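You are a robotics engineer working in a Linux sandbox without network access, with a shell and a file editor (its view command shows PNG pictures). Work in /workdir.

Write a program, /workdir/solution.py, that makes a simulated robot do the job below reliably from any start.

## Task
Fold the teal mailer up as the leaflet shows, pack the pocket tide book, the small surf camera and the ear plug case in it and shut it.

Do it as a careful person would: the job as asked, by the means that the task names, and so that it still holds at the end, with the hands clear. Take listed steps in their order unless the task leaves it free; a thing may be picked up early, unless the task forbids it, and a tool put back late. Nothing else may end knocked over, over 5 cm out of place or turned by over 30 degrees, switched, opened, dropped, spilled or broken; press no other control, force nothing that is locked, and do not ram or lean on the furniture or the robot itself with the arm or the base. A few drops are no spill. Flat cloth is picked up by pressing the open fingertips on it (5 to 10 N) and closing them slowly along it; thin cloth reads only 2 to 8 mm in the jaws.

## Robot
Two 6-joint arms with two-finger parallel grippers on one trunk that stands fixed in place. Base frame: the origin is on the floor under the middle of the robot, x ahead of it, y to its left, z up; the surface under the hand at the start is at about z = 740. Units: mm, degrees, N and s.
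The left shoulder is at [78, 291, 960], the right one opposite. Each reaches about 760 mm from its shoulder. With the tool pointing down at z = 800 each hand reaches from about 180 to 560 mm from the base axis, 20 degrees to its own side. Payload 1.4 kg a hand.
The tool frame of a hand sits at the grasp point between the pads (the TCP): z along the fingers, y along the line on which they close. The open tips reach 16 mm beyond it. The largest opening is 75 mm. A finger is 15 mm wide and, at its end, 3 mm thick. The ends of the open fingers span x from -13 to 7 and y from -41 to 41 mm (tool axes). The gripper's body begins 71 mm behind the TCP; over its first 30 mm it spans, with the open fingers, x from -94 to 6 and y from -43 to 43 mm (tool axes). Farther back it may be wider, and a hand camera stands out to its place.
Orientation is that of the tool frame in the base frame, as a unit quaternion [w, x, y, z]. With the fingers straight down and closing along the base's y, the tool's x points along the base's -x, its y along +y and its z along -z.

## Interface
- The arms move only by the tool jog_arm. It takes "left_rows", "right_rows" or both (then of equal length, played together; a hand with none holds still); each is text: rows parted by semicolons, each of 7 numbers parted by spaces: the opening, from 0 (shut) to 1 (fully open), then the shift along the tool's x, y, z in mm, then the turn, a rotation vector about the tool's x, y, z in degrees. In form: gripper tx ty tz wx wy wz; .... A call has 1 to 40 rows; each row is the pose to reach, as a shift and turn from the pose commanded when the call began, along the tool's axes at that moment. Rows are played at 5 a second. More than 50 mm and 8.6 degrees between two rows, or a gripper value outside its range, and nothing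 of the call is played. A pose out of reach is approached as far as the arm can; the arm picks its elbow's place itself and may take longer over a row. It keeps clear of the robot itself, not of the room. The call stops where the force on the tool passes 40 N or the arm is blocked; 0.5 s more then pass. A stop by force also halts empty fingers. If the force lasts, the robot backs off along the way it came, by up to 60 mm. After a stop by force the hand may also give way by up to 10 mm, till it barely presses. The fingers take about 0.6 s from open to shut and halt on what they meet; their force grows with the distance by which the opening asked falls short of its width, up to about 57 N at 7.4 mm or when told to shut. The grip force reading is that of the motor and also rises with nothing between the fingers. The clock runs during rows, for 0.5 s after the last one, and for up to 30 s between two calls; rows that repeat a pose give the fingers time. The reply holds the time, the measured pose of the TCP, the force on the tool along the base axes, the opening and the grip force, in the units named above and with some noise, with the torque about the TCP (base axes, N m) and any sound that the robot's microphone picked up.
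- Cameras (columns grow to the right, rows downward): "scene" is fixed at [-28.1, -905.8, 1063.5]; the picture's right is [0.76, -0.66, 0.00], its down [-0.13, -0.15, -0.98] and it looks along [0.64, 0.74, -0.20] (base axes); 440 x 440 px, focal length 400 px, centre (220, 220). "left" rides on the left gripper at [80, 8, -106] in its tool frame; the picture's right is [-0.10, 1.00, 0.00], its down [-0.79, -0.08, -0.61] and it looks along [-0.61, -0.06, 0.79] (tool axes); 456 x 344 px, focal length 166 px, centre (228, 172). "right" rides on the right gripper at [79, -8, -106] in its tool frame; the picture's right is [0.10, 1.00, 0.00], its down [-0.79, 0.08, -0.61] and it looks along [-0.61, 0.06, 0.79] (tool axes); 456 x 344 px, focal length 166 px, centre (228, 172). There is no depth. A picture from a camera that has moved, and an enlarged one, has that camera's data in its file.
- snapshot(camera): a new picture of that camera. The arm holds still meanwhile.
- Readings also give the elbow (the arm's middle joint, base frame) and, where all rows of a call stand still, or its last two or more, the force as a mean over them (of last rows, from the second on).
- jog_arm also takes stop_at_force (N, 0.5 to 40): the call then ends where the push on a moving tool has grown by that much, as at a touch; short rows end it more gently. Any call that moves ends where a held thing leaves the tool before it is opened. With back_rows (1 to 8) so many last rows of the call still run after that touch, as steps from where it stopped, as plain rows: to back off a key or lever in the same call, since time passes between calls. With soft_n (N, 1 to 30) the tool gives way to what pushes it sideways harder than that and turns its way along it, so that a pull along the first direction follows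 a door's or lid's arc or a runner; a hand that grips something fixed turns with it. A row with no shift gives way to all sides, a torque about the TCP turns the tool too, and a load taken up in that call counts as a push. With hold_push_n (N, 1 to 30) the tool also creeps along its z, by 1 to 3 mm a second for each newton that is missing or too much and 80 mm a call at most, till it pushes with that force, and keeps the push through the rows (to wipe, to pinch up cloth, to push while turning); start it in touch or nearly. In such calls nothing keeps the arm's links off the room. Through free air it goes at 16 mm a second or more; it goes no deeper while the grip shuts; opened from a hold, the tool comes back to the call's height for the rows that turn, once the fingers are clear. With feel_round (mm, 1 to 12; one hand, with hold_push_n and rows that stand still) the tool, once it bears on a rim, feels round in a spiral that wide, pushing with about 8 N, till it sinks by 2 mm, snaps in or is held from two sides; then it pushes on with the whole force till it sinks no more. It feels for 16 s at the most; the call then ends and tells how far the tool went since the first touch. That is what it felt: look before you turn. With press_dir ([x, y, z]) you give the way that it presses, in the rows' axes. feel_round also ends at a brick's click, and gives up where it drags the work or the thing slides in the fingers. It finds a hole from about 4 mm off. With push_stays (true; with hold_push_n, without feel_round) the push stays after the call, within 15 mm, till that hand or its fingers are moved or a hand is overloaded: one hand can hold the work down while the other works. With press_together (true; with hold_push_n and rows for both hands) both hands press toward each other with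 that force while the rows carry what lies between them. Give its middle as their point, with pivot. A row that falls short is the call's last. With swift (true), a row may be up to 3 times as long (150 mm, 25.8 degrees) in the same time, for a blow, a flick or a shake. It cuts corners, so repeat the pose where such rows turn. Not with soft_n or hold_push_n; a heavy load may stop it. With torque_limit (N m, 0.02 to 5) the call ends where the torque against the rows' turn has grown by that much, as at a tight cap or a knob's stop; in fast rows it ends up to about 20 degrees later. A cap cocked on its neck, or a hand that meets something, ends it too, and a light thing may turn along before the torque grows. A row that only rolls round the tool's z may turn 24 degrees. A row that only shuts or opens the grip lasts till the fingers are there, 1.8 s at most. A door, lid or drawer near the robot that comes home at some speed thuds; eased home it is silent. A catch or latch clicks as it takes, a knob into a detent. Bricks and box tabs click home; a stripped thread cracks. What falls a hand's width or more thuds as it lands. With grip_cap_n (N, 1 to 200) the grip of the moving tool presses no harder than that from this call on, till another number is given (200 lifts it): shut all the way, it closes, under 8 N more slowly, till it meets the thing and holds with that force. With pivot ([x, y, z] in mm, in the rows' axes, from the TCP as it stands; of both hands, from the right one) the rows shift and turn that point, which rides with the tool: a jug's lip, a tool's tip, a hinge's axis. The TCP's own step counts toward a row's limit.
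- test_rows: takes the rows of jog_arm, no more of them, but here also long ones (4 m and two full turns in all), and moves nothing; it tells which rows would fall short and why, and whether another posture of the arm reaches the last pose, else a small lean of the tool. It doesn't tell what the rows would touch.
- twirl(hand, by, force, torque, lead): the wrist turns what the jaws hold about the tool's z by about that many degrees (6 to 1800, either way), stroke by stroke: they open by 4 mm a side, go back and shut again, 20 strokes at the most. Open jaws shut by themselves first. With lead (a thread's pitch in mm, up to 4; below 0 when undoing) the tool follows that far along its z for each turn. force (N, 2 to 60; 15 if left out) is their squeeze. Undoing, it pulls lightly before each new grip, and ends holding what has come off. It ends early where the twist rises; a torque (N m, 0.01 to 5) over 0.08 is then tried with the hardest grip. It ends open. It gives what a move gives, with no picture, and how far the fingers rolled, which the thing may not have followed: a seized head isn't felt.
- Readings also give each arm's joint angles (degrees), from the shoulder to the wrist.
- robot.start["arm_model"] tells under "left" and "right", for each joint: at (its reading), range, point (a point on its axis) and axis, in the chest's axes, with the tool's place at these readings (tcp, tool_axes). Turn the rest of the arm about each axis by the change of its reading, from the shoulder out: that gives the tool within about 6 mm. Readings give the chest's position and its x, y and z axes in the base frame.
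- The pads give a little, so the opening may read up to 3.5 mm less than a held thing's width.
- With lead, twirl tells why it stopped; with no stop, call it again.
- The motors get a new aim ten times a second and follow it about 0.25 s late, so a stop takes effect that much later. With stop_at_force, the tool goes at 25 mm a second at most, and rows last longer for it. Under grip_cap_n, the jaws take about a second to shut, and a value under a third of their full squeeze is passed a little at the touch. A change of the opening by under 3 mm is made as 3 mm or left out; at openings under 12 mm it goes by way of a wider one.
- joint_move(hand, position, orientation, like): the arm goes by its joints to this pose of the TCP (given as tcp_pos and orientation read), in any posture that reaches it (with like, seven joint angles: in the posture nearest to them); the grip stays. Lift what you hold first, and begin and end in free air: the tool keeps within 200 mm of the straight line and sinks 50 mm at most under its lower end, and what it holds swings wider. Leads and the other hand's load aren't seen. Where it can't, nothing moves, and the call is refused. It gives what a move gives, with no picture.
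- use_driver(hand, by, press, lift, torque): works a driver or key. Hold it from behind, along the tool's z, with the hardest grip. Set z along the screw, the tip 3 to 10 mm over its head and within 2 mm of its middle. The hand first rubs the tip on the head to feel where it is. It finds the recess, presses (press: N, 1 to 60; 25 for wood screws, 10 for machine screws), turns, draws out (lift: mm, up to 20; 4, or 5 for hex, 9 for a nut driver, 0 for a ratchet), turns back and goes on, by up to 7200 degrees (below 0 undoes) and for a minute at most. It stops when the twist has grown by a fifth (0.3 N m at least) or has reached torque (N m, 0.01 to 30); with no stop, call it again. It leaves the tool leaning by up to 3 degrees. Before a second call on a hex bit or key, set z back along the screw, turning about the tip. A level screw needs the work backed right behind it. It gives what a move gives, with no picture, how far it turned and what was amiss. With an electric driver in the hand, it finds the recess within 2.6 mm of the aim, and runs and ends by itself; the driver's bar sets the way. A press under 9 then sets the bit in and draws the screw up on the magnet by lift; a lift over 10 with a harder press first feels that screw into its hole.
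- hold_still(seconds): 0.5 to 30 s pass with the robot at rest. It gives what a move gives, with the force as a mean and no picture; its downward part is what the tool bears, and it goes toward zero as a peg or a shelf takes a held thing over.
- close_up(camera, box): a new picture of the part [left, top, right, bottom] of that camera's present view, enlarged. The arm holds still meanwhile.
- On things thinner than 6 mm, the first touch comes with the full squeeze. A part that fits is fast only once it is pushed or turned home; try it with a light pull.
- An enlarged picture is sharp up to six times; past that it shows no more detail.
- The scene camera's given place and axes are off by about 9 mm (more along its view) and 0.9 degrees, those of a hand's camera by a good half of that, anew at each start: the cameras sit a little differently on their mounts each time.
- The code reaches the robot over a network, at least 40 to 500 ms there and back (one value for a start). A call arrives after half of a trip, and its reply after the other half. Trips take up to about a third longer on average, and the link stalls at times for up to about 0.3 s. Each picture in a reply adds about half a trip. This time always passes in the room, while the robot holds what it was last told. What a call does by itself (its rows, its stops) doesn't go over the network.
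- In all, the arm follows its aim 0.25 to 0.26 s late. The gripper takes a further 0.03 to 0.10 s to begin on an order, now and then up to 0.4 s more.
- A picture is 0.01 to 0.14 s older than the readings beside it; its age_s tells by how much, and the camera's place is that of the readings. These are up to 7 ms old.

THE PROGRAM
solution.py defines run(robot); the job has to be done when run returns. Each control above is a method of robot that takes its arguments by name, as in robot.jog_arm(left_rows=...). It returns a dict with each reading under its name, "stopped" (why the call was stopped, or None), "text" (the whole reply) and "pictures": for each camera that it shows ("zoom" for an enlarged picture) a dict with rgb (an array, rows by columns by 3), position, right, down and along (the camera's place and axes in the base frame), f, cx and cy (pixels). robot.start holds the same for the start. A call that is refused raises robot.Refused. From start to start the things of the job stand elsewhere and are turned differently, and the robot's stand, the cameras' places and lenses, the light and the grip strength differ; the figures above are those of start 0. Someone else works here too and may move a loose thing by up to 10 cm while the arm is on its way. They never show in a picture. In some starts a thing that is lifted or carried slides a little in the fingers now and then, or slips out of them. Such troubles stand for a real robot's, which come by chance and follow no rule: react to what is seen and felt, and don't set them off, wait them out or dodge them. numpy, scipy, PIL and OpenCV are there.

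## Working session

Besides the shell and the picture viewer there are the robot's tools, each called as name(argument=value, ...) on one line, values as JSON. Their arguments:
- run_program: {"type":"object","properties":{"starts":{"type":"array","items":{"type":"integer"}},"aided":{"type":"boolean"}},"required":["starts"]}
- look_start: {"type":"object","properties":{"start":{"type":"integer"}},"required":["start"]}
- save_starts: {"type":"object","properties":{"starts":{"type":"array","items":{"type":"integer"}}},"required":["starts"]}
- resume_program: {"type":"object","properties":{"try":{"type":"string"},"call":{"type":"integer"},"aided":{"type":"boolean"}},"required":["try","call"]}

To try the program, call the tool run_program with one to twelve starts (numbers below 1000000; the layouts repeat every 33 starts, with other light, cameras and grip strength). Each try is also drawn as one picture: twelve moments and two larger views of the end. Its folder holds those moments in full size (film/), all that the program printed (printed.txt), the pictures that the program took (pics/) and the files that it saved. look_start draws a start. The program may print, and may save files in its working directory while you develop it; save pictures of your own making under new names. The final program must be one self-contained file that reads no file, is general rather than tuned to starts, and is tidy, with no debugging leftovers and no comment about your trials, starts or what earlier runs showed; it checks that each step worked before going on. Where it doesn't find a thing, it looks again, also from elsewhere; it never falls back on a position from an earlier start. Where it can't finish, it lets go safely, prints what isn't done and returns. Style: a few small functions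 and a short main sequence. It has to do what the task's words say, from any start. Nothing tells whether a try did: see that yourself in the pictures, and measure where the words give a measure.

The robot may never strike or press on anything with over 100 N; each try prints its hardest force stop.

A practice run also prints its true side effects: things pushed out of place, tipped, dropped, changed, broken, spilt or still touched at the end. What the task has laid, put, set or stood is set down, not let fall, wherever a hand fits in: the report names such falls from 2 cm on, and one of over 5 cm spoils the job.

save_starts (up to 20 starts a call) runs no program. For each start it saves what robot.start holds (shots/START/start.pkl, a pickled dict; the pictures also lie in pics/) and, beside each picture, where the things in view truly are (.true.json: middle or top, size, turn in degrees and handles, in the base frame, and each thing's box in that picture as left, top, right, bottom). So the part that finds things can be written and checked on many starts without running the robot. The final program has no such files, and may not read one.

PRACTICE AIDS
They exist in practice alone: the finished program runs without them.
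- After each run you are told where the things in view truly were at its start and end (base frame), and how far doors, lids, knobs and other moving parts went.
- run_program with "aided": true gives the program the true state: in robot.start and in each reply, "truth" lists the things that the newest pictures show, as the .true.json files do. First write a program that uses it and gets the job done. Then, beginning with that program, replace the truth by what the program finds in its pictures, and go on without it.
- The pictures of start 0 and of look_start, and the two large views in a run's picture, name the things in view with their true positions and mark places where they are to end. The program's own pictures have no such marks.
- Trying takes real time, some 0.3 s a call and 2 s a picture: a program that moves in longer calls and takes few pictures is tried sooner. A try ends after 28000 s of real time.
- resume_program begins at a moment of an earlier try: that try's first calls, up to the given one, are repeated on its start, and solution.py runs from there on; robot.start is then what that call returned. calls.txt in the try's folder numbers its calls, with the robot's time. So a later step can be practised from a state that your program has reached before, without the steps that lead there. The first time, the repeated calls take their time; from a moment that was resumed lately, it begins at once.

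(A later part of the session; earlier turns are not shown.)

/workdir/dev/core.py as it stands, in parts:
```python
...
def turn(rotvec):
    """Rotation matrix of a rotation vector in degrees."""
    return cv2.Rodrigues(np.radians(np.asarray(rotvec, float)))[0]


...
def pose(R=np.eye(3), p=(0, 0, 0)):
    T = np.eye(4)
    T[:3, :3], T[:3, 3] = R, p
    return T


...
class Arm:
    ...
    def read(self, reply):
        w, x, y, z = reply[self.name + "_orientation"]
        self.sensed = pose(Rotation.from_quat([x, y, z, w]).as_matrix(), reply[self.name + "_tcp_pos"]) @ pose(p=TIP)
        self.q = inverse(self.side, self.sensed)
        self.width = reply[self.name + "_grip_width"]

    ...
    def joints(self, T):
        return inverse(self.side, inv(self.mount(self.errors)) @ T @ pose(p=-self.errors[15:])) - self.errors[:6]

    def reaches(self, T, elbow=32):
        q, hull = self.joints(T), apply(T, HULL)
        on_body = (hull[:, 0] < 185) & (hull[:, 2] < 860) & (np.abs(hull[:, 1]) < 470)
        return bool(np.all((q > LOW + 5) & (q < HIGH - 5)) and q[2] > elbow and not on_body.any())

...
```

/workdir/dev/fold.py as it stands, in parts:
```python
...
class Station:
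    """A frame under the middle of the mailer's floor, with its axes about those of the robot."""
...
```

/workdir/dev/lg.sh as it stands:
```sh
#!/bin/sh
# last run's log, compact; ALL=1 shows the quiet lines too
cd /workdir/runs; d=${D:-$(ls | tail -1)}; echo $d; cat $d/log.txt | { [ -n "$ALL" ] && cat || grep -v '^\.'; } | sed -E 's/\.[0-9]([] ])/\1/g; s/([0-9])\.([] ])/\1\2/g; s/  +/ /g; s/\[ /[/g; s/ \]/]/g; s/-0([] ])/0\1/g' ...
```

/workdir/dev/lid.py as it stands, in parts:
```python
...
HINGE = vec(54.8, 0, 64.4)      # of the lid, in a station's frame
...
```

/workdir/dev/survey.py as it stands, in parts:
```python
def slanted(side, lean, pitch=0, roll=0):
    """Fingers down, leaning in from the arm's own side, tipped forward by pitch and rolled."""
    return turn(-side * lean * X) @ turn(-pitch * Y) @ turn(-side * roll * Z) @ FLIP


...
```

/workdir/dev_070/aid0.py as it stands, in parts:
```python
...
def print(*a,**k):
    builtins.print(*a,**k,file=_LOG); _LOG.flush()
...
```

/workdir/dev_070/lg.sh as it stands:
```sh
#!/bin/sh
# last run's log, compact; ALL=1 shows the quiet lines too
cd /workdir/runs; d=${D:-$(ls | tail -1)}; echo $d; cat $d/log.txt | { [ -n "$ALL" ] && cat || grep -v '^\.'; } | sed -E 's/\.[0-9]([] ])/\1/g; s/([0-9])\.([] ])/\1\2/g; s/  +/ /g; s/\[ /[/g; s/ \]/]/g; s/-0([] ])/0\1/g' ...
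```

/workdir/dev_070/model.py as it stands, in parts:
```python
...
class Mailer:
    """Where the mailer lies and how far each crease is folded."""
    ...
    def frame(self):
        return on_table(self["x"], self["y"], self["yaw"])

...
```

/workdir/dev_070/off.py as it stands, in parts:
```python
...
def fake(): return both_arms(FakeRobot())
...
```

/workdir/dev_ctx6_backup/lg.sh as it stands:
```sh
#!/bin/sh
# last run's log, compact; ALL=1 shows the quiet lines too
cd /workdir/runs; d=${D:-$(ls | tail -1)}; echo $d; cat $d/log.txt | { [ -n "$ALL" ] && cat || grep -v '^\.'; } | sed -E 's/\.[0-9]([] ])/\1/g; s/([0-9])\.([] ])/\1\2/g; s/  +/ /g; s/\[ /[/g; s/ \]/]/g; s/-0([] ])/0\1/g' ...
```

```bash
cd /workdir/dev; cat vis.py; cat survey.py; cat aid.py
```

```text
# ---------------------------------------------------------------- seeing

WHOLE, UPPER = (0, 0, 456, 344), (114, 0, 342, 172)     # parts of a hand camera's view; the upper is free of the hand


def camera_pose(picture):
    return pose(np.array([picture["right"], picture["down"], picture["along"]]).T, picture["position"])


class View:
    """A picture and the place from which it was taken."""

    def __init__(self, picture, at):
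        self.rgb = np.array(picture["rgb"], np.float32)
        self.f, self.centre, self.at = picture["f"], vec(picture["cx"], picture["cy"]) - 0.5, at

    def pixels(self, points, at=None):
        local = apply(inv(self.at if at is None else at), points)
        return self.centre + self.f * local[..., :2] / np.maximum(local[..., 2:], 1e-3)

    def colours(self, pixels):
        """Colours at a 2-D array of pixels; NaN outside of the picture and on the hand."""
        pixels = np.clip(pixels, -9, 9999).astype(np.float32)
        return cv2.remap(self.rgb, pixels[..., 0], pixels[..., 1], cv2.INTER_LINEAR, borderValue=(np.nan,) * 3)

    def on_plane(self, pixel, z):
        ray = self.at[:3, :3] @ vec(*(pixel - self.centre) / self.f, 1)
        return self.at[:3, 3] + ray * (z - self.at[2, 3]) / ray[2]


def look(arm, part=WHOLE):
    """What a hand's camera sees, with the hand itself blanked out."""
    if part == WHOLE:
        reply = arm.robot.snapshot(camera=arm.name)
    else:
        reply = arm.robot.close_up(camera=arm.name, box=list(part))
    picture = reply["pictures"][arm.name if part == WHOLE else "zoom"]
    q = inverse(arm.side, camera_pose(picture) @ inv(arm.stated))
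    view = View(picture, arm.camera(q))
    view.arm, view.q = arm, q
    finger = vec((8, -3, 3), (-6, -3, 3), (8, 6, 3), (-6, 6, 3), (10, -3, -78), (-95, -3, -78), (10, 28, -78), (10, 20, -50))
    palm = [(x, y, -75) for x, y in ((12, -64), (12, 64), (-400, -300), (-400, 300))]
    for shape in (palm, *[(finger + Y * arm.width / 2) * (1, side, 1) for side in (1, -1)]):
        cv2.fillConvexPoly(view.rgb, cv2.convexHull(view.pixels(shape, arm.lens).astype(np.int32)), (np.nan,) * 3)
    return view if keep(view, reply) else view


def tealness(rgb):
    return (rgb[..., 1] - rgb[..., 0]) / (rgb[..., 1] + rgb[..., 0] + 20)


def sight_fingers(arm, zooms):
    """Set the camera's place on the hand by where the ends of the open fingers show in enlarged pictures."""
    view = View(zooms[0], arm.stated)
    light = cv2.GaussianBlur(np.max([np.asarray(zoom["rgb"], np.float32).max(2) for zoom in zooms], 0), (0, 0), 1)
    labels = cv2.connectedComponents((light < 0.6 * np.percentile(light, 5) + 0.4 * np.median(light)).astype(np.uint8))[1]
    ends, found = vec((4.5, -38.4, 0), (4.5, 38.4, 0)), []
    for half in np.array_split(labels[-1], 2):
        rows, columns = np.nonzero(labels == np.bincount(half[half > 0], minlength=1).argmax())
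        found.append((columns[rows <= rows.min() + 1].mean(), rows.min()))
    fit = least_squares(lambda shift: (view.pixels(ends + shift) - found).ravel(), np.zeros(3))
    note("sight", fit.x, fit.fun)
    if np.linalg.norm(fit.x) > 26 or np.abs(fit.fun).max() > 5:
        raise Trouble(f"the {arm.name} camera does not show its fingers")
    arm.lens = pose(p=-fit.x) @ arm.stated


def depth(eye, points, mailer):
    """How far behind each point the line of sight through it first meets the mailer."""
    first = np.full(len(points), np.inf)
    for name, T in mailer.poses().items():
        shape, start, ends = PANELS[name][3], apply(inv(T), eye), apply(inv(T), points)
        share = (BOARD / 2 * (1 + np.sign(start[2])) - start[2]) / (ends[:, 2] - start[2] + 1e-9)
        at = start[:2] + share[:, None] * (ends[:, :2] - start[:2])
        sides = np.roll(shape, -1, 0)[:, :2] - shape[:, :2]
        cross = sides[:, 0] * (at[:, None, 1] - shape[:, 1]) - sides[:, 1] * (at[:, None, 0] - shape[:, 0])
        first = np.where((share > 0) & (np.all(cross >= 0, 1) | np.all(cross <= 0, 1)), np.minimum(first, share), first)
    return (first - 1) * np.linalg.norm(points - eye, axis=1)


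def trace(view, mailer, span):
    """Match the panels' edges to borders of teal at most span pixels off.

    For each rim point: its place on the face in view, the border's pixel and normal, and the evidence (-1 to 1)."""
    eye = view.at[:3, 3]
    points, above = rim(mailer, np.array([RIM, RIM + Z]))
    face = RIM + np.sign(np.sum((above - points) * (eye - points), 1))[:, None] * Z * BOARD / 2
    pixels, along, within = view.pixels(rim(mailer, np.array([face, face + np.cross(RIM_OUT, Z), face - 4 * RIM_OUT])))
    normals = (along - pixels)[:, ::-1] * (1, -1)
    normals *= np.sign(np.sum(normals * (pixels - within), 1))[:, None] / (np.linalg.norm(normals, axis=1, keepdims=True) + 1e-9)
    width = max(int(span * 0.7), 4)
    steps = np.arange(-2 * span - width, 2 * span + width) / 2 + 0.25
    colours = view.colours(pixels[:, None] + steps[:, None] * normals[:, None])
    before, beyond = depth(eye, np.concatenate(rim(mailer, np.array([face - RIM_OUT, face + 5 * RIM_OUT]))), mailer).reshape(2, -1)
    seen = ~np.isnan(colours).any((1, 2)) & (before > -3) & (beyond > 8)
    means = np.lib.stride_tricks.sliding_window_view(np.nan_to_num(colours), width, 1).mean(-1)
    inner, outer = means[:, :-width], means[:, width:]
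    offsets = np.arange(-2 * span, 2 * span + 1) / 2
    drop = np.clip((tealness(inner) - tealness(outer) - 0.08) / 0.1, 0, 1) * (tealness(inner) > 0.08)
    step = np.maximum((inner - outer) @ vec(-1, 1, 0), 0) * drop
    best = (step * (1 - 0.7 * (offsets / span) ** 2)).argmax(1)
    peak = np.maximum(step - 0.7 * step[np.arange(len(best)), best, None], 0) * (np.abs(offsets - offsets[best, None]) <= width / 2)
    offset = peak @ offsets / (peak.sum(1) + 1e-9)
    evidence = drop[np.arange(len(best)), best] * (1 - (offset / span) ** 2) - (tealness(inner).max(1) < 0.08)
    return face, pixels + offset[:, None] * normals, normals, evidence * seen


def misses(view, mailer, traced, at):
    """By how many pixels the edges miss the borders that they were matched to."""
    face, found, normals, evidence = traced
    return np.sum((view.pixels(rim(mailer, face), at) - found) * normals, 1)[evidence > 0.2]


def place_camera(view, mailer):
    """Find where the camera truly is by the mailer's edges; tell whether they then fit well."""
    for span in (24, 14, 8, 5, 3):
        traced = trace(view, mailer, span)
        if np.sum(traced[3] > 0.2) < 60:
            return False
        fit = least_squares(lambda x: misses(view, mailer, traced, view.at @ small(x)), np.zeros(6), loss="cauchy", f_scale=span / 6)
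        view.at = view.at @ small(fit.x)
    return np.mean(np.abs(fit.fun) < 1) > 0.55 and np.sum(traced[3] < -0.5) < 0.15 * len(fit.fun)


def refine(views, mailer, creases, spans):
    """Fit the mailer's place and these creases to the nearest borders, letting each camera shift a little."""
    names, told = ["x", "y", "yaw", *creases], [view.at for view in views]
    start = np.r_[[mailer[name] for name in names], np.zeros(6 * len(views))]
    spread, x = np.r_[[15] * len(names), [2, 2, 2, 0.3, 0.3, 0.3] * len(views)], 0 * start

    def settle(x):
        for view, at, by in zip(views, told, x[len(names):].reshape(-1, 6)):
            view.at = at @ small(by)
        return mailer.but(dict(zip(names, start + x)))

    def misfit(x):
        moved = settle(x)
        miss = np.concatenate([misses(view, moved, traced, view.at) for view, traced in zip(views, traces)])
        return np.r_[x / spread, np.arctan(miss / 2) * 0.6]

    for span in spans:
        traces = [trace(view, settle(x), span) for view in views]
        x = least_squares(misfit, x, x_scale=spread, max_nfev=10).x
    return settle(x)


def agreement(views, mailer, span=5):
    return sum(trace(view, mailer, span)[3].sum() for view in views)


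def cover(views, mailer):
    """By how many pixels the teal outweighs the rest within the mailer's silhouette."""
    shapes, total = mailer.shapes().values(), 0
    for view in views:
        mask = np.zeros(view.teal.shape, np.uint8)
        for shape in shapes:
            cv2.fillConvexPoly(mask, (np.clip(view.pixels(shape), -3000, 3000) * 8).astype(np.int32), 1, shift=4)
        total += 4 * view.teal[mask > 0].sum()
    return total


def climb(views, mailer, names, steps):
    """Change these of the mailer's measures, by ever smaller steps, while its silhouette fits better."""
    best = cover(views, mailer)
    for step in steps:
        before = -np.inf
        while best > before + 50:
            before = best
            for name in names:
                for change in vec(step, -step) * (1 if name in ("x", "y") else 0.5):
                    moved = mailer.but({name: mailer[name] + change})
                    score = cover(views, moved)
                    if score > best + 15:
                        best, mailer = score, moved
                        break
    return mailer


def scan(views, mailer, name):
    """The angle of a crease, over its whole range, that fits best."""
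    trials = [mailer.but({name: angle}) for angle in range(-20, 130 if name == "tuck" or "ear" in name[0] or name[0] == "wing" else 101, 3)]
    return max(trials, key=lambda m: cover(views, m) / 40 + agreement(views, m) - abs(m[name] - mailer[name]) / 50)


def fit_mailer(views, before, expected):
    """The mailer's place and the angles of the creases that were to change to the expected ones."""
    place, creases = ["x", "y", "yaw"], list(expected)
    for view in views:
        view.teal = np.nan_to_num(np.clip((tealness(view.rgb[::2, ::2]) - 0.06) / 0.06, -1, 1))
    fits = []
    for start in (before.but(expected), before)[:1 + bool(creases)]:
        mailer = climb(views, start, place, (32, 16, 8))
        for name in creases:
            mailer = max((mailer.but({name: angle}) for angle in (mailer[name], *range(0, 91, 15))), key=lambda m: cover(views, m) // 500)
        fits.append(climb(views, mailer, place + creases, (8, 4, 2)))
    mailer = max(fits, key=lambda m: cover(views, m) + 300 * (m is fits[0]))
    own = [climb([view], mailer, place[:2], (4, 2, 1)) for view in views]
    mailer = mailer.but({name: np.mean([each[name] for each in own]) for name in place[:2]})
    for view, each in zip(views, own):
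        view.at = mailer.frame @ inv(each.frame) @ view.at
    mailer = refine(views, mailer, [], (6,))
    for name in creases:
        mailer = scan(views, mailer, name)
    return refine(views, mailer, creases, (6, 4))


def table_map(views, feature, z, step):
    """Mean of a colour feature over the views, on a grid at height z: rows along x from 100, columns along y from -700."""
    grid = np.stack(np.meshgrid(np.arange(100, 850, step), np.arange(-700, 900, step), [z], indexing="ij"), -1)[:, :, 0]
    colours = np.array([view.colours(view.pixels(grid)) for view in views])
    seen = ~np.isnan(colours[..., 0])
    return (np.sum(feature(np.nan_to_num(colours)) * seen, 0) / (seen.sum(0) + 0.1)).astype(np.float32)


def find_blank(views, step=5):
    """The flat blank's place: where its shape best covers what is teal."""
    teal = table_map(views, lambda rgb: np.clip((tealness(rgb) - 0.06) / 0.08, -1, 1), TABLE + BOARD, step)
    teal, best = np.pad(teal, 64), (-np.inf,)
    for yaw in range(-180, 180, 4):
        stencil = np.zeros((129, 129), np.uint8)
        for shape in Mailer(0, 0, yaw).shapes().values():
            cv2.fillConvexPoly(stencil, np.round(shape[:, 1::-1] / step + 64).astype(np.int32), 1)
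        stencil = 2.0 * stencil - cv2.dilate(stencil, np.ones((9, 9)))
        _, score, _, (column, row) = cv2.minMaxLoc(cv2.matchTemplate(teal, stencil.astype(np.float32), cv2.TM_CCORR))
        best = max(best, (score / np.abs(stencil).sum(), 100 + row * step, column * step - 700, yaw))
    return Mailer(*best[1:]) if best[0] > 0.25 else None


def calibrate(arms, views, mailer):
    """Fit both arms' errors and the blank's place to views whose cameras were placed by the blank."""
    spread = vec(*[3] * 6, 3, 3, 3, 0.7, 0.7, 0.7, 0.5, 0.5, 0.5, 3, 3, 4)

    def misfit(x):
        blank, both = on_table(*x[:3]) @ inv(mailer.frame), x[3:].reshape(2, -1)
        rest = list(both / spread)
        for view in views:
            errors = both[arms.index(view.arm)]
            miss = inv(blank @ view.at @ inv(pose(turn(errors[12:15])) @ view.arm.lens)) @ view.arm.true_pose(view.q, errors)
            rest += [miss[:3, 3] / 1.2, turn_of(miss[:3, :3]) / 0.4]
        return np.concatenate(rest)

    fit = least_squares(misfit, np.r_[mailer["x"], mailer["y"], mailer["yaw"], arms[0].errors, arms[1].errors], loss="soft_l1", f_scale=1.5)
    for arm, errors in zip(arms, fit.x[3:].reshape(2, -1)):
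        arm.errors = errors
        arm.aim = arm.at
    note("calibration", len(views), fit.x[3:21], fit.x[21:], fit.fun[36:].reshape(-1, 6).std(0) * [1.2, 1.2, 1.2, .4, .4, .4])
    return Mailer(*fit.x[:3])
def slanted(side, lean, pitch=0, roll=0):
    """Fingers down, leaning in from the arm's own side, tipped forward by pitch and rolled."""
    return turn(-side * lean * X) @ turn(-pitch * Y) @ turn(-side * roll * Z) @ FLIP


def park(arm):
    T = pose(slanted(arm.side, 0, 5), (270, 380 * arm.side, 975))
    if np.abs(arm.aim - T).max() > 0.1:
        arm.jump(T, 0.5)


def overview(arm):
    """Three pictures that show all of the table on the arm's side."""
    views = []
    for pitch, x, z in ((-12, 290, 920), (20, 440, 1000)):
        arm.jump(pose(slanted(arm.side, 0, pitch), (x, 310 * arm.side, z)))
        views.append(look(arm))
    park(arm)
    arm.wait(0.7)
    return views + [look(arm)]


def viewpoint(arm, mailer, height=0):
    """A pose from which the camera looks down on the mailer, at a point this high above its floor."""
    R = turn(-35 * arm.side * Z) @ slanted(arm.side, 0, 14 + height / 7)
    x, y = np.clip((mailer["x"], mailer["y"]), (300, -150), (560, 300))
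    return pose(R, (x - 55, y + 37 * arm.side, TABLE + 268))


def calibration_views(arm, mailer):
    """Look at the flat blank from many postures."""
    middle = np.clip(apply(mailer.frame, (0, 60, 0)), (360, -40, 0), (470, 120, 999))
    poses = [pose(slanted(arm.side, lean, pitch, roll), middle + vec(*shift) * (1, arm.side, 1)) for lean, pitch, roll, shift in (
        (0, 0, 0, (-90, 60, 180)), (25, 20, 0, (-40, 0, 130)), (0, 25, 50, (-20, 70, 150)), (15, 0, 100, (0, 40, 140)),
        (50, 0, 85, (20, 20, 130)), (40, -10, 40, (-40, 60, 110)), (65, 15, 0, (-50, 90, 100)), (35, 0, -25, (-70, 10, 130)))]
    views, zooms = [], []
    arm.move((arm.aim, 75), rest=3)
    for T in poses + [viewpoint(arm, Mailer(*middle[:2], 0))]:
        arm.jump(T)
        zooms.append(arm.robot.close_up(camera=arm.name, box=[150, 102, 306, 220])["pictures"]["zoom"])
        views.append(look(arm))
    park(arm)
    sight_fingers(arm, zooms)
    return views


def wood_colour(views):
    """The colour of the bare table."""
    rgb = np.stack([table_map(views, lambda rgb: rgb[..., channel], TABLE, 8)[35:60, 20:160] for channel in range(3)], -1)
    return np.median(rgb[tealness(rgb) < -0.03], 0)


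def is_wood(rgb, wood):
    red, green, blue = np.moveaxis(rgb / wood, -1, 0)
    return (red > 0.68) & (np.abs(green - red) < 0.2) & (blue < red + 0.35)


def table_edge(views, wood):
    """How far ahead the table begins."""
    bare = table_map(views, lambda rgb: np.where(tealness(rgb) > 0.08, 0, is_wood(rgb, wood) - 0.5), TABLE, 4)[:75]
    return 104 + 4 * np.cumsum(bare[:, 110:290].sum(1)).argmin()


def survey(arms):
    """Find the flat blank and the table's edge, and calibrate both arms."""
    for arm in arms:
        arm.stated = arm.lens = inv(arm.sensed) @ camera_pose(arm.robot.start["pictures"][arm.name])
        park(arm)
    wide = [view for arm in arms for view in overview(arm)]
    mailer = find_blank(wide)
    if mailer is None:
        raise Trouble("the mailer is not in sight")
    views = [view for arm in arms for view in calibration_views(arm, mailer)]
    for _ in range(2):
        placed = [view for view in views if place_camera(view, mailer)]
        mailer = calibrate(arms, placed, mailer)
        for view in views + wide:
            view.at = view.arm.camera(view.q)
    if min(sum(view.arm is arm for view in placed) for arm in arms) < 6:
        raise Trouble("the mailer did not show clearly")
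    return mailer, wide
import builtins, pickle
np.set_printoptions(precision=1, suppress=True, linewidth=200)
_LOG = open('log.txt', 'w')
_LAST = {'calls': 0}
def note(*a, **k):
    builtins.print(*a, **k, file=_LOG); _LOG.flush()
def truth(r):
    t = r.get('truth', [])
    t = t['things'] if isinstance(t, dict) else t
    _LAST.setdefault('things', {}).update({x['name']: x for x in t})
    return {x['name'].replace('teal mailer ', '').replace('teal ', ''): x for x in t}
NAMES = {'front wall': 'front', 'back wall': 'back', 'lid': 'lid', 'tuck flap': 'tuck'}
for _w, _s in (('right', 1), ('left', -1)):
    for _a, _b in (('front ear', 'front ear'), ('back ear', 'back ear'), ('lid wing', 'wing'), ('outer wall', 'outer'), ('wall top', 'top'), ('inner wall', 'inner')):
        NAMES[_w + ' ' + _a] = (_b, _s)
def short(n): return n[:2] if isinstance(n, str) else ('R' if n[1] > 0 else 'L') + ''.join(w[0] for w in n[0].split())
def true_state(r):
    T = truth(r); s = _LAST.setdefault('state', {}); s.update({NAMES[n]: t['now'] for n, t in T.items() if n in NAMES})
    if 'mailer' in T: s.update(x=T['mailer']['centre'][0], y=T['mailer']['centre'][1], yaw=T['mailer']['yaw'])
    return s
def watch(reply, arms):
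    _LAST['reply'] = reply; _LAST['t'] = reply['time_s']
    if not _LAST.get('on'): return
    s = _LAST.get('dot', '') + 't%.0f' % reply['time_s']
    for a in arms:
        s += ' %s%s e%s F%s w%.0f' % (a.name[0], a.at[:3, 3].round(1), (a.at - a.aim)[:3, 3].round(1), np.round(reply[a.name + '_wrist_force']), a.width) + ('(%.1f g%.0f)' % (a.width, reply[a.name + '_gripper_force']) if 4 < a.width < 12 else '')
    if len(arms) == 1 and np.linalg.norm(arms[0].other.force) > 5: s += ' H%s' % np.round(reply[arms[0].other.name + '_wrist_force'])
    T = truth(reply)
    if 'mailer' in T:
        m = T['mailer']; now = vec(*m['centre'][:2], m['yaw'], m['tilt'])
        if np.abs(now - _LAST.get('m', 0)).max() > 1.5: _LAST['m'] = now; s += ' M(%.0f %.0f %.0f t%d)' % tuple(now)
    seen = _LAST.setdefault('seen', {})
    for n in NAMES:
        if n in T and abs(T[n]['now'] - seen.get(n, 0)) > 1.5:
            seen[n] = T[n]['now']; s += ' %s%.0f' % (short(NAMES[n]), seen[n])
    for l in reply['text'].split('\n'):
        if not l.startswith(('left_', 'right_', 'time', 'chest', 'truth', 'stops so far')) and 'joints allow' not in l and l.strip(): s += ' |' + l[:400]
    note(s)
def refresh(robot):
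    r = _LAST['reply'] = robot.snapshot(camera='scene'); _LAST['on'] = True
    return r
def save_state(arms, mailer):
    pickle.dump(([(a.errors, a.lens) for a in arms], mailer.state), open('state.pkl', 'wb'))

def boot(robot, path):
    arms = both_arms(robot)
    cal, state = pickle.load(open(path, 'rb'))[:2]
    for a, (e, l) in zip(arms, cal):
        a.errors, a.lens = e, l; a.aim = a.at
    _LAST['on'] = True
    return arms, Mailer(0, 0, 0).but(state)


def gauge(robot, mailer):
    t = true_state(refresh(robot))
    return mailer.frame @ inv(on_table(t['x'], t['y'], t['yaw']))
def aided(G, robot=None):
    t = true_state(refresh(robot) if robot else _LAST['reply'])
    M = G @ on_table(t['x'], t['y'], t['yaw'])
    return Mailer(0, 0, 0).but({**t, 'x': M[0, 3], 'y': M[1, 3], 'yaw': yaw_of(M)})
def boot18(robot):
    arms, m0 = boot(robot, '/workdir/runs/014_start18/state.pkl')
    G = m0.frame @ inv(on_table(433, 79, 175))
    return arms, G, aided(G, robot)
ITEM_NAMES = {'book': 'pocket tide book', 'camera': 'small surf camera', 'case': 'ear plug case'}
def true_item(G, robot, name):
    truth(refresh(robot)); t = _LAST['things'][ITEM_NAMES[name]]
    M = G @ on_table(*t['centre'][:2], t['yaw'])
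    return vec(M[0, 3], M[1, 3], yaw_of(M))


def guarded(f):
    def run(robot):
        try: f(robot)
        except Exception as e:
            import traceback
            note(traceback.format_exc()[-700:]); builtins.print('ERR', repr(e)[:200])
        pickle.dump(list(_LAST.get('things', {}).values()), open('things.pkl', 'wb'))
    return run


def quiet(f, *a, **k):
    before = dict(_LAST.get('seen', {})); note('.>', f.__name__); _LAST['dot'] = '.'
    try: return f(*a, **k)
    finally:
        _LAST['dot'] = ''
        note(f.__name__, 't%.0f' % _LAST['reply']['time_s'], _LAST.get('m'), ' '.join('%s%.0f' % (short(NAMES[n]), v) for n, v in _LAST.get('seen', {}).items() if abs(v - before.get(n, 0)) > 1.5))
def aim_camera(arm, eye, target, up=Z):
    along = unit(target - eye); right = unit(np.cross(along, up)) ; right = -right
    return pose(np.array([right, np.cross(along, right), along]).T, eye) @ inv(arm.lens)
def zoom(arm, point, half=40):
    v = look(arm); u = v.pixels(point)
    arm.robot.close_up(camera=arm.name, box=[int(u[0] - half), int(u[1] - half * .75), int(u[0] + half), int(u[1] + half * .75)])
def angles(robot, *names, tag='', cams=('scene',)):
    s = {}
    for cam in cams:
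        T = truth(robot.snapshot(camera=cam)); s.update({short(NAMES[n]): T[n]['now'] for n in NAMES if n in T})
    note(tag, ' '.join('%s%.1f' % (n, v) for n, v in s.items() if n in names))



CONFIG = dict(truth=False, resume=None, until=None)
_VIEWS = []
def keep(view, reply):
    _LAST['reply'] = reply; true_state(reply)
    view.n = len(_VIEWS); cv2.imwrite('v%03d.png' % view.n, (np.nan_to_num(view.rgb)[..., ::-1].clip(1, 255) * ~np.isnan(view.rgb)).astype(np.uint8))
    _VIEWS.append(dict(at=view.at, f=view.f, centre=view.centre, arm=view.arm.name, q=view.q))
def true_mailer():
    t = _LAST['state']; M = _LAST['G'] @ on_table(t['x'], t['y'], t['yaw'])
    return Mailer(0, 0, 0).but({**t, 'x': M[0, 3], 'y': M[1, 3], 'yaw': yaw_of(M)})
def record(**k):
    _LAST.setdefault('records', []).append(k); pickle.dump((_VIEWS, _LAST['records']), open('data.pkl', 'wb'))
def surveyed(job):
    t = _LAST.get('state')
    if t and 'x' in t: _LAST['G'] = job.mailer.frame @ inv(on_table(t['x'], t['y'], t['yaw']))
    _LAST['on'] = True; _LAST['dot'] = '.'
    note('edge', job.edge, 'wood', job.wood, 'spots', *[None if p is None else p - (apply(_LAST['G'], _LAST['things'][ITEM_NAMES[n]]['centre'])[:2] if 'G' in _LAST and ITEM_NAMES[n] in _LAST['things'] else 0) for n, p in job.places.items()])
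def compare(job, views, fit):
    guess, creases = job.mailer.but(job.coming), list(job.coming)
    t = true_mailer() if 'G' in _LAST else None
    record(kind='mailer', views=[v.n for v in views], told=[v.arm.camera(v.q) for v in views], guess=guess.state, before=job.mailer.state, coming=job.coming, creases=creases, fit=fit.state, true=t and t.state)
    if t is None:
        note(' see (%.0f %.0f %.0f)' % (fit['x'], fit['y'], fit['yaw']), *['%s%.0f' % (short(n), fit[n]) for n in creases]); return fit
    note(' see (%.0f %.0f %.0f) err(%.0f %.0f %.0f)' % (t['x'], t['y'], t['yaw'], fit['x'] - t['x'], fit['y'] - t['y'], wrap(fit['yaw'] - t['yaw'])), *['%s%.0f/%.0f' % (short(n), t[n], fit[n]) for n in creases])
    return t if CONFIG['truth'] else fit
def item_truth(job, name, place):
    t = _LAST['things'].get(ITEM_NAMES[name])
    if not t or 'G' not in _LAST: return
    p = apply(_LAST['G'], t['centre']); yaw = t['yaw'] + yaw_of(_LAST['G'])
    if place is None: return note('  in box', apply(inv(Station(true_mailer()).frame), p), t['yaw'], t['tilt'])
    record(kind='item', name=name, views=[len(_VIEWS) - 1], true=vec(*p[:2], yaw), fit=place, wood=job.wood)
    note('  err', place[:2] - p[:2], '%.0f' % (wrap(2 * (place[2] - yaw)) / 2))
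def staged(job, steps):
    """skips to a saved stage on resume, saves the state before each stage, ends early"""
    start = 0
    if CONFIG['resume']:
        d, start = CONFIG['resume']; st = pickle.load(open('/workdir/runs/%s/stage%02d.pkl' % (d, start), 'rb'))
        start += int(d[:3]) < 81 and start > 5
        for a, c in zip(job.arms, st['cal']): a.errors, a.lens, a.stated = c; a.aim = a.at
        job.mailer, job.edge, job.wood, job.places = Mailer(0, 0, 0).but(st['mailer']), st['edge'], st['wood'], st['places']
        _LAST.update(st['last']); _LAST['reply'] = job.robot.start
    for k, step in enumerate(steps):
        if k < start: continue
        if CONFIG['until'] and step[0].startswith(CONFIG['until']): return
        if k:
            pickle.dump(dict(cal=[(a.errors, a.lens, a.stated) for a in job.arms], mailer=job.mailer.state, edge=job.edge, wood=job.wood, places=job.places,
                             last={n: v for n, v in _LAST.items() if n not in ('reply', 'records')}), open('stage%02d.pkl' % k, 'wb'))
            note('.stage', k, _LAST['reply'].get('time_s', _LAST['t'] + 0.35))
        yield step
```

```bash
cd /workdir/dev; cat st.sh; cat rs.sh; for r in 085_start1 085_start2 085_start4; do echo == $r; ./st.sh $r 20 24 | cut -c1-150; done; echo; D=$(ls -d ../runs/086*); tail -22 $D/log.txt | cut -c1-150
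```

```text
#!/bin/sh
# st.sh RUNDIR stage [n] -> log lines of a stage
D=$1 ALL=1 W=${W:-170} ./lg.sh 100000 | awk -v s=$2 '/^.stage/{on=($2==s)} on' | head -${3:-40} | tail -${4:-1000}
#!/bin/sh
# rs.sh RUN -> stage numbers with their call numbers
d=$(ls -d /workdir/runs/$(printf %03d $1)_* | head -1); [ -n "$2" ] && d=$(ls -d /workdir/runs/$(printf %03d $1)_start$2)
python3 - $d <<'P'
import sys,re
d=sys.argv[1]; calls=[(int(l.split()[0]),float(l.split()[1])) for l in open(d+'/calls.txt') if l[0].isdigit()]
out=[]
for l in open(d+'/log.txt'):
    if l.startswith('.stage'):
        k,t=l.split()[1:]; out.append('%s:%d'%(k,min(calls,key=lambda c:abs(c[1]-float(t)))[0]))
print(d.split('/')[-1],*out)
P
== 085_start1
.stage 20 1205.5
.t1212 l[520 89 982] e[1 0 3] F[-8 3 -4] w34
.t1213 l[519 90 955] e[0 0 1] F[9 -4 4] w51
.t1214 l[509 91 949] e[1 1 0] F[5 -2 2] w54 li2 tu37
.t1216 l[490 92 939] e[0 1 0] F[4 -2 2] w62 ba91 li8 tu49
.t1217 l[470 91 923] e[0 0 1] F[5 -2 3] w59 li16 tu62
.t1218 l[452 92 906] e[-6 0 0] F[2 0 4] w51 li23 tu72
.t1220 l[443 93 890] e[-11 1 -1] F[-2 0 6] w44 li28 tu84
.t1221 l[449 93 874] e[-8 1 -5] F[-4 1 4] w44 M(464 81 -93 t0) li34 tu99
.t1222 l[460 90 870] e[0 -1 0] F[-1 0 6] w37 M(480 78 -93 t0) li37 tu102
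.t1223 l[462 90 869] e[1 -1 -1] F[-3 -1 3] w39 tu106
.t1225 l[445 89 861] e[-4 -2 -1] F[2 -1 2] w37 li47 tu98
.t1227 l[433 91 847] e[-5 -1 -2] F[2 -3 1] w38 li58 tu90
.t1228 l[424 91 831] e[-6 0 -4] F[2 -2 1] w37 li68 tu83
.t1230 l[420 94 812] e[-5 1 -7] F[-1 0 2] w37 li78 tu81
.t1234 l[394 96 798] e[-3 2 4] F[-4 1 15] w72 M(483 78 -93 t0) li87 tu36
.t1238 l[394 96 798] e[-3 2 4] F[-4 2 15] w72 fr91
.t1240 l[399 94 807] e[2 1 2] F[2 -2 -2] w72 li84 tu44
.t1242 l[398 94 874] e[0 0 0] F[0 0 -2] w72 li53
.t1245 l[391 125 1008] e[-1 -3 0] F[-3 0 -2] w72
.t1248 l[270 379 974] e[0 0 0] F[1 -1 2] w72
.t1251 r[390 58 1014] e[-2 3 6] F[-1 -1 0] w0
.t1254 r[273 -382 974] e[3 -2 0] F[2 0 1] w0
 see (475 91 -91) err(3 -1 -0) li53/56 tu45/41
== 085_start2
.stage 20 1269.2
.t1276 l[525 84 986] e[0 0 6] F[-2 1 0] w34
.t1277 l[523 85 948] e[-2 1 -6] F[4 -1 1] w51
.t1278 l[515 84 949] e[1 0 0] F[5 -2 2] w55 li2 tu38
.t1280 l[495 84 939] e[0 0 0] F[4 -2 3] w62 ba91 li8 tu50
.t1281 l[476 83 923] e[0 0 1] F[5 -1 3] w59 li16 tu61
.t1282 l[460 83 907] e[-5 0 0] F[2 -1 4] w51 li23 tu71
.t1284 l[453 84 889] e[-7 0 -2] F[-1 1 6] w45 li27 tu89
.t1285 l[454 85 876] e[-9 1 -4] F[-5 2 4] w42 li31 tu106
.t1286 l[458 85 869] e[-8 1 -1] F[-2 0 6] w39 M(451 85 -89 t0) li33 tu118
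.t1287 l[459 85 866] e[-7 1 -4] F[-3 0 3] w39 li31 tu122
.t1288 l[453 83 861] e[-2 0 -1] F[4 -1 2] w40 li34 tu124
.t1290 l[444 82 850] e[0 0 0] F[4 -2 1] w40 li44
.t1291 l[436 82 835] e[0 -1 0] F[1 -2 1] w40 li56
.t1292 l[431 82 819] e[0 -1 0] F[0 -1 3] w40 li67 tu123
.t1297 l[404 84 792] e[0 1 -1] F[-1 1 12] w72 M(448 86 -89 t0) li92 tu88
.t1301 l[404 84 792] e[0 1 -1] F[-1 1 12] w72
.t1303 l[406 80 804] e[3 -2 0] F[0 0 -2] w72
.t1305 l[402 84 874] e[0 0 0] F[1 0 -1] w72
.t1308 l[398 119 1008] e[-1 -1 0] F[-3 2 -3] w72
.t1311 l[273 381 974] e[3 1 0] F[2 0 2] w72
.t1314 r[397 49 1012] e[-2 2 4] F[-5 -4 -3] w0
.t1317 r[274 -382 974] e[4 -2 0] F[3 -1 1] w0
 see (454 86 -89) err(-2 1 -0) li92/101 tu88/127
== 085_start4
.stage 20 1540.0
.t1547 l[527 72 984] e[0 0 5] F[-5 2 -3] w34
.t1549 l[528 72 955] e[0 0 0] F[-3 1 -1] w52
.t1551 l[515 75 947] e[0 1 -2] F[8 -3 2] w55 li1 tu42
.t1552 l[499 76 939] e[1 0 0] F[2 -1 1] w63 li6 tu52
.t1554 l[478 77 923] e[0 0 1] F[5 -1 2] w59 ba91 li14 tu64
.t1555 l[464 79 907] e[-3 0 1] F[4 0 4] w52 li20 tu76
.t1556 l[457 80 889] e[-6 0 -2] F[-2 1 4] w45 li24 tu95
.t1557 l[459 81 879] e[-6 2 -1] F[-5 2 4] w45 li27 tu109
.t1559 l[460 80 873] e[-8 1 2] F[-4 1 6] w39 M(464 80 -94 t0) tu116
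.t1560 l[460 80 871] e[-8 1 0] F[-4 1 7] w39
.t1561 l[447 79 861] e[-10 0 0] F[3 -2 3] w39 li38
.t1563 l[437 80 847] e[-9 0 -2] F[2 -1 4] w39 li50
.t1564 l[435 80 843] e[-3 -1 7] F[-1 0 1] w39 r[274 -382 973] e[4 -2 -1] F[-1 1 1] w0 li53 |stopped in row 1 (left hand): the held thing left the tool
.t1566 l[435 80 842] e[-3 0 6] F[-1 2 1] w39 r[274 -382 973] e[4 -2 -1] F[-1 1 0] w0 |stopped in row 4 (left hand): the held thing left the tool; the 
.t1568 l[432 81 831] e[-7 0 -4] F[1 -3 2] w39 r[273 -381 974] e[3 -1 -1] F[2 0 1] w0 fr90 li62
.t1569 l[432 82 817] e[-1 0 -3] F[-1 0 4] w39 M(472 80 -94 t0) li71
.t1573 l[402 86 791] e[-3 2 -2] F[-1 1 12] w72 li92 tu88 Rw94
.t1578 l[402 86 791] e[-3 2 -2] F[-2 1 12] w72
.t1580 l[407 84 804] e[1 0 0] F[0 0 -3] w72
.t1582 l[406 85 874] e[0 0 0] F[0 0 -3] w72
.t1585 l[400 114 1009] e[0 -2 1] F[-2 1 -2] w72
.t1588 l[270 380 975] e[0 0 0] F[3 -1 1] w72
.t1591 r[400 46 1014] e[-1 3 6] F[-3 -2 -2] w0

.t1871 l[508.5  85.1 934.8] e[4.6 0.2 4.2] F[ 5. -1.  4.] w59 li8 tu57
.t1873 l[495.5  85.1 922. ] e[ 0.8 -0.1  4.1] F[ 4. -1.  6.] w51 ba91 li12 tu72
.t1874 l[487.5  87.1 907.9] e[-1.8  1.7  3.7] F[-3.  2.  5.] w44 li16 tu90
.t1876 l[481.9  86.6 889.7] e[-8.   1.3 -1.5] F[-10.   3.   4.] w41 li23 tu115
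.t1877 l[474.4  86.8 881.7] e[-16.    1.5   1.9] F[-7.  2.  6.] w39 li29
.t1879 l[489.8  83.2 875.7] e[-0.6 -2.1 -4.1] F[-6.  2.  3.] w39 M(476 90 -89 t0)
.t1880 l[476.7  82.5 867.8] e[-1.4 -3.2 -4.6] F[ 3. -0.  1.] w39 li37
.t1882 l[465.9  83.1 862.9] e[ 1.  -3.   0.3] F[ 5. -2.  1.] w39 fr90 li43 tu109
.t1884 l[455.8  83.3 851.5] e[ 1.8 -3.1  1.3] F[ 4. -2.  2.] w39 li52 tu106
.t1885 l[448.8  83.5 843.2] e[ 3.  -3.3  7.4] F[1. 0. 4.] w39 li57
.t1887 l[443.4  83.6 823. ] e[ 2.5 -3.3  2.9] F[ 0. -2.  3.] w38 li71 tu104
.t1892 l[414.1  89.7 794.9] e[1.5 1.8 0.8] F[-2.  1. 15.] w72 M(472 91 -90 t0) li92 tu88
.t1896 l[414.2  89.7 794.9] e[1.6 1.9 0.8] F[-2.  1. 13.] w72
.t1898 l[412.9  88.2 803.5] e[ 0.3  0.3 -0.6] F[-1.  0. -2.] w72
.t1900 l[412.5  88.2 873.8] e[-0.1  0.4 -0.3] F[-0. -0. -1.] w72
.t1903 r[ 272.6 -383.1  974.3] e[ 2.6 -3.1 -0.7] F[ 1. -0.  0.] w0
.t1907 l[ 406.8  120.9 1009.7] e[-1.8 -2.3  1.7] F[-4.  1. -3.] w72
.t1910 l[272.6 381.2 974.4] e[ 2.6  1.2 -0.6] F[3. 0. 2.] w72
.t1914 r[ 406.8   50.4 1012.3] e[-1.8  1.2  4.3] F[-4. -4. -3.] w0
.t1918 r[ 275.  -383.2  975. ] e[ 5.  -3.2 -0. ] F[ 2. -1.  1.] w0
 see (480 85 -91) err(1 1 -0) li92/110 tu88/91
OK shutting the lid t1918
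```

```bash
cd /workdir/dev; cat off.py | head -80; cat smoke.py | head -40; cat mk.sh
```

```text
"""offline helpers: fake arms, clearance of hand vs mailer, drawing"""
import sys
src=''.join(open('/workdir/dev/'+f).read() for f in ('core.py','model.py','vis.py','survey.py','fold.py','slide.py','items.py','lid.py'))
exec(src)
np.set_printoptions(precision=1, suppress=True, linewidth=200)
def note(*a): pass
def watch(*a): pass
class FakeRobot:
    start={s+k:v for s,y in (('left',150),('right',-150)) for k,v in (('_orientation',[0,0,1,0]),('_tcp_pos',[300,y,950]),('_grip_width',75))}
def fake(): return both_arms(FakeRobot())
def hand_parts(opening):
    parts=[]
    prof=[(0,-5,2.5),(30,-32,8),(45,-46,14),(60,-68,20),(78,-92,26)]
    for s in (1,-1):
        for (z0,x0,t0),(z1,x1,t1) in zip(prof,prof[1:]):
            parts.append(np.array([(x,s*(opening/2+y),-z) for z,xx,t in ((z0,x0,t0),(z1,x1,t1)) for x in (4.5,xx) for y in (0,min(t,max(43-opening/2,5+t/3)))]))
    parts.append(np.array([(x,y,-z) for z in (80,190) for x in (4,-96) for y in (-43,43)],float))
    parts.append(np.array([(x,y,-z) for z in (105,150) for x in (4,100) for y in (-25,25)],float))
    return parts
def cloud(opening):
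    out=[];lab=[]
    for i,p in enumerate(hand_parts(opening)):
        n=9 if i<8 else 15
        g=np.linspace(0,1,n); a,b,c=[v.ravel()[:,None] for v in np.meshgrid(g,g,g,indexing='ij')]
        keep=((a%1==0)|(b%1==0)|(c%1==0)).ravel()
        P=p.reshape(2,2,2,3); q=0
        for u in (0,1):
            for v in (0,1):
                for w in (0,1): q=q+P[u,v,w]*(a if u else 1-a)*(b if v else 1-b)*(c if w else 1-c)
        out.append(q[keep])
    return np.concatenate(out)
def dist_poly(P,shape):
    s=shape[:,:2]; e=np.roll(s,-1,0)-s; d=P[:,None,:2]-s
    cr=e[:,0]*d[...,1]-e[:,1]*d[...,0]; ins=np.all(cr>=0,1)|np.all(cr<=0,1)
    t=np.clip((d*e).sum(-1)/(e*e).sum(-1),0,1); dd=np.linalg.norm(d-t[...,None]*e,axis=-1).min(1)
    return np.hypot(np.where(ins,0,dd),P[:,2]-1.4)-1.4
def sname(n): return n[:2] if isinstance(n,str) else ('R' if n[1]>0 else 'L')+''.join(w[0] for w in n[0].split())
def clear(T,opening,m,lim=12,skip=8):
    C=cloud(opening); C=C[C[:,2]<-skip]; P=apply(T,C); out=[]
    for name,A in m.poses().items():
        d=dist_poly(apply(inv(A),P),PANELS[name][3]); i=d.argmin()
        if d[i]<lim: out.append('%s%.0f@%.0f'%(sname(name),d[i],-C[i,2]))
    z=P[:,2].min()-TABLE
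    if z<lim: out.append('table%.0f'%z)
    return ' '.join(out)
def draw(path,scenes,scale=0.9):
    rows=[]
    for m,hands in scenes:
        c=m.frame[:3,3]+(0,0,80); ims=[]
        for ax in (np.array([[0,-1,0],[-1,0,0]]),np.array([[0,-1,0],[0,0,-1]]),np.array([[1,0,0],[0,0,-1]])):
            im=np.full((400,500,3),255,np.uint8); f=lambda p:np.round(((p-c)@ax.T)*scale+(250,230 if ax[1,2] else 200)).astype(np.int32)
            for s in m.shapes().values(): cv2.polylines(im,[f(s)],True,(140,140,0),1,cv2.LINE_AA)
            for T,o in hands:
                for p in hand_parts(o): cv2.polylines(im,[cv2.convexHull(f(apply(T,p)))],True,(0,0,200),1,cv2.LINE_AA)
            ims.append(im)
        rows.append(np.hstack(ims))
    cv2.imwrite(path,np.vstack(rows))
class Dry:
    """records way points instead of moving"""
    def __init__(self): self.start=FakeRobot.start; self.log=[]
    def hold_still(self,**k): return {}
def dry():
    rob=Dry(); arms=both_arms(rob)
    def plan(self,way,speed):
        for p in way:
            T,o,f=(tuple(p)+(None,None))[:3] if isinstance(p,tuple) else (p,None,None)
            self.opening=self.opening if o is None else o; T=self.within(T); self.aim=T; self.q=self.joints(T); rob.log.append((self,T,self.opening))
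        return []
    Arm.plan=plan; Arm.jump=lambda self,T: plan(self,[T],0)
    globals()['play']=lambda *a,**k: {}; globals()['look']=lambda *a: None
    return rob,arms
def report(rob,m,skip=(),lim=8):
    for arm,T,o in rob.log:
        c=' '.join(w for w in clear(T,o,m,lim).split() if not any(w.startswith(k) and not w[len(k)].isalpha() for k in skip))
        if c or not arm.reaches(T): print(arm.name[0],(T[:3,3]-m.frame[:3,3]).round(),o,c,'' if arm.reaches(T) else 'UNREACH')
    rob.log.clear()
"""runs solution.py against a perfect, contact-free robot: catches errors and unreachable poses. usage: smoke.py rundir"""
import sys, os, pickle, numpy as np
things = pickle.load(open('/workdir/runs/%s/things.pkl' % sys.argv[1], 'rb'))
start = pickle.load(open('/workdir/shots/18/start.pkl', 'rb'))
os.makedirs('/tmp/smoke', exist_ok=True); os.chdir('/tmp/smoke')
exec(open('/workdir/solution.py').read())
class Fake:
    Refused = RuntimeError
    def __init__(s):
        s.T = {n: pose(FLIP, (290, 380 * k, 940)) for n, k in (('left', 1), ('right', -1))}; s.w = {'left': 75, 'right': 75}; s.t = 0
        s.start = s.reply()
    def reply(s):
        r = dict(stopped=None, text='click', time_s=s.t, truth=things, pictures={**start['pictures'], 'zoom': start['pictures']['left']})
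        for n, T in s.T.items():
            x, y, z, w = Rotation.from_matrix(T[:3, :3]).as_quat()
            r.update({n + '_orientation': [w, x, y, z], n + '_tcp_pos': T[:3, 3].tolist(), n + '_grip_width': s.w[n], n + '_wrist_force': [0, 0, 0]})
        return r
    def jog_arm(s, **k):
        for n in s.T:
            if n + '_rows' in k:
                rows = np.array([[float(v) for v in r.split()] for r in k[n + '_rows'].split(';')])
                P = [np.eye(4)] + [small(r[1:]) for r in rows]
                for a, b in zip(P, P[1:]):
                    d = inv(a) @ b
                    assert np.linalg.norm(d[:3, 3]) <= 50 and np.linalg.norm(turn_of(d[:3, :3])) <= 8.6, 'row too long'
                s.T[n] = s.T[n] @ P[-1]; s.w[n] = rows[-1, 0] * 75; s.t += len(rows) / 5
        return s.reply()
    def joint_move(s, hand, position, orientation, like):
        s.T[hand] = pose(Rotation.from_quat(orientation[1:] + orientation[:1]).as_matrix(), position); s.t += 2; return s.reply()
    def snapshot(s, **k): return s.reply()
    close_up = hold_still = snapshot
_within = Arm.within
def within(self, T):
    U = _within(self, T); a = np.linalg.norm(turn_of(U[:3, :3].T @ T[:3, :3]))
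    if a > 3: builtins.print('tilted', self.name, T[:3, 3].round(), round(a))
    return U
Arm.within = within
run(Fake())
if 'Traceback' in open('log.txt').read(): builtins.print(open('log.txt').read()[-700:])
#!/bin/sh
# mk.sh "python statements that set CONFIG" [extra file]
cd /workdir/dev; cat core.py model.py vis.py survey.py aid.py fold.py slide.py items.py lid.py main.py $2 > ../solution.py; printf '%s\nrun = guarded(run)\n' "CONFIG.update($1)" >> ../solution.py; python3 -m py_compile ../solution.py
```

```bash
cd /workdir/dev; cat > t24.py <<'E'
exec(open('off.py').read())
L,R=fake()
for mx,my in ((440,95),(470,85),(500,85),(470,55)):
  st=Station(Mailer(mx,my,-90))
  for arm in (L,R):
    for roll in (90,-90):
      out=[]
      for lean in (30,40,50,60,70,80,90,100,110):
        ok=[]
        for a in range(0,151,5):
            T=st.frame@pose(turn(-a*Y),HINGE+104.7*Z)@pose(slanted(arm.side,lean,0,roll),(0,arm.side*50,25))
            ok.append(arm.reaches(T))
        s=''.join('#' if o else '.' for o in ok)
        if any(ok): out.append('%d:%s'%(lean,s))
      if mx==470 and my==85: print(mx,my,arm.name,roll); print('\n'.join(out))
arm=L; st=Station(Mailer(470,85,-90))
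for lean in (50,70):
  for a in range(0,151,15):
    T=st.frame@pose(turn(-a*Y),HINGE+104.7*Z)@pose(slanted(arm.side,lean,0,90),(0,arm.side*50,25))
    print(lean,a,arm.joints(T).round())
E
python3 t24.py
```

```text
470 85 left 90
30:#################..............
40:#################..............
50:#################..............
60:#################..............
70:##################.............
80:##################.............
470 85 left -90
30:#################..............
40:##################.............
50:##################.............
60:###################............
70:####################...........
80:####################...........
470 85 right 90
30:...################............
40:.#################.............
50:##################.............
60:##################.............
70:###################............
80:####################...........
90:#######################........
100:................#####..........
470 85 right -90
30:........##########.............
40:.......############............
50:.......############............
60:........############...........
70:.........#############.........
80:............################...
90:..............#################
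100:................###############
110:............................###
50 0 [  7.  45.  56.  71.  40. -80.]
50 15 [  7.  28.  86.  43.  42. -79.]
50 30 [  8.  18. 107.  18.  45. -80.]
50 45 [  9.  12. 125.  -8.  47. -81.]
50 60 [ 10.  13. 139. -37.  49. -83.]
50 75 [ 11.  23. 147. -68.  50. -86.]
50 90 [ 11.  41. 147. -98.  51. -90.]
50 105 [  11.   58.  140. -120.   50.  -94.]
50 120 [  10.   72.  127. -134.   49.  -97.]
50 135 [   9.   84.  109. -141.   47.  -99.]
50 150 [   8.   94.   88. -144.   45. -100.]
70 0 [  1.  46.  64.  66.  20. -87.]
70 15 [  1.  34.  87.  41.  20. -87.]
70 30 [  1.  26. 105.  16.  21. -87.]
70 45 [  1.  22. 120.  -9.  21. -87.]
70 60 [  2.  23. 130. -36.  21. -88.]
70 75 [  2.  31. 137. -63.  22. -89.]
70 90 [  2.  43. 137. -90.  22. -90.]
70 105 [   2.   56.  131. -111.   22.  -91.]
70 120 [   2.   68.  121. -127.   21.  -92.]
70 135 [   1.   78.  107. -137.   21.  -93.]
70 150 [   1.   87.   90. -143.   21.  -93.]
```

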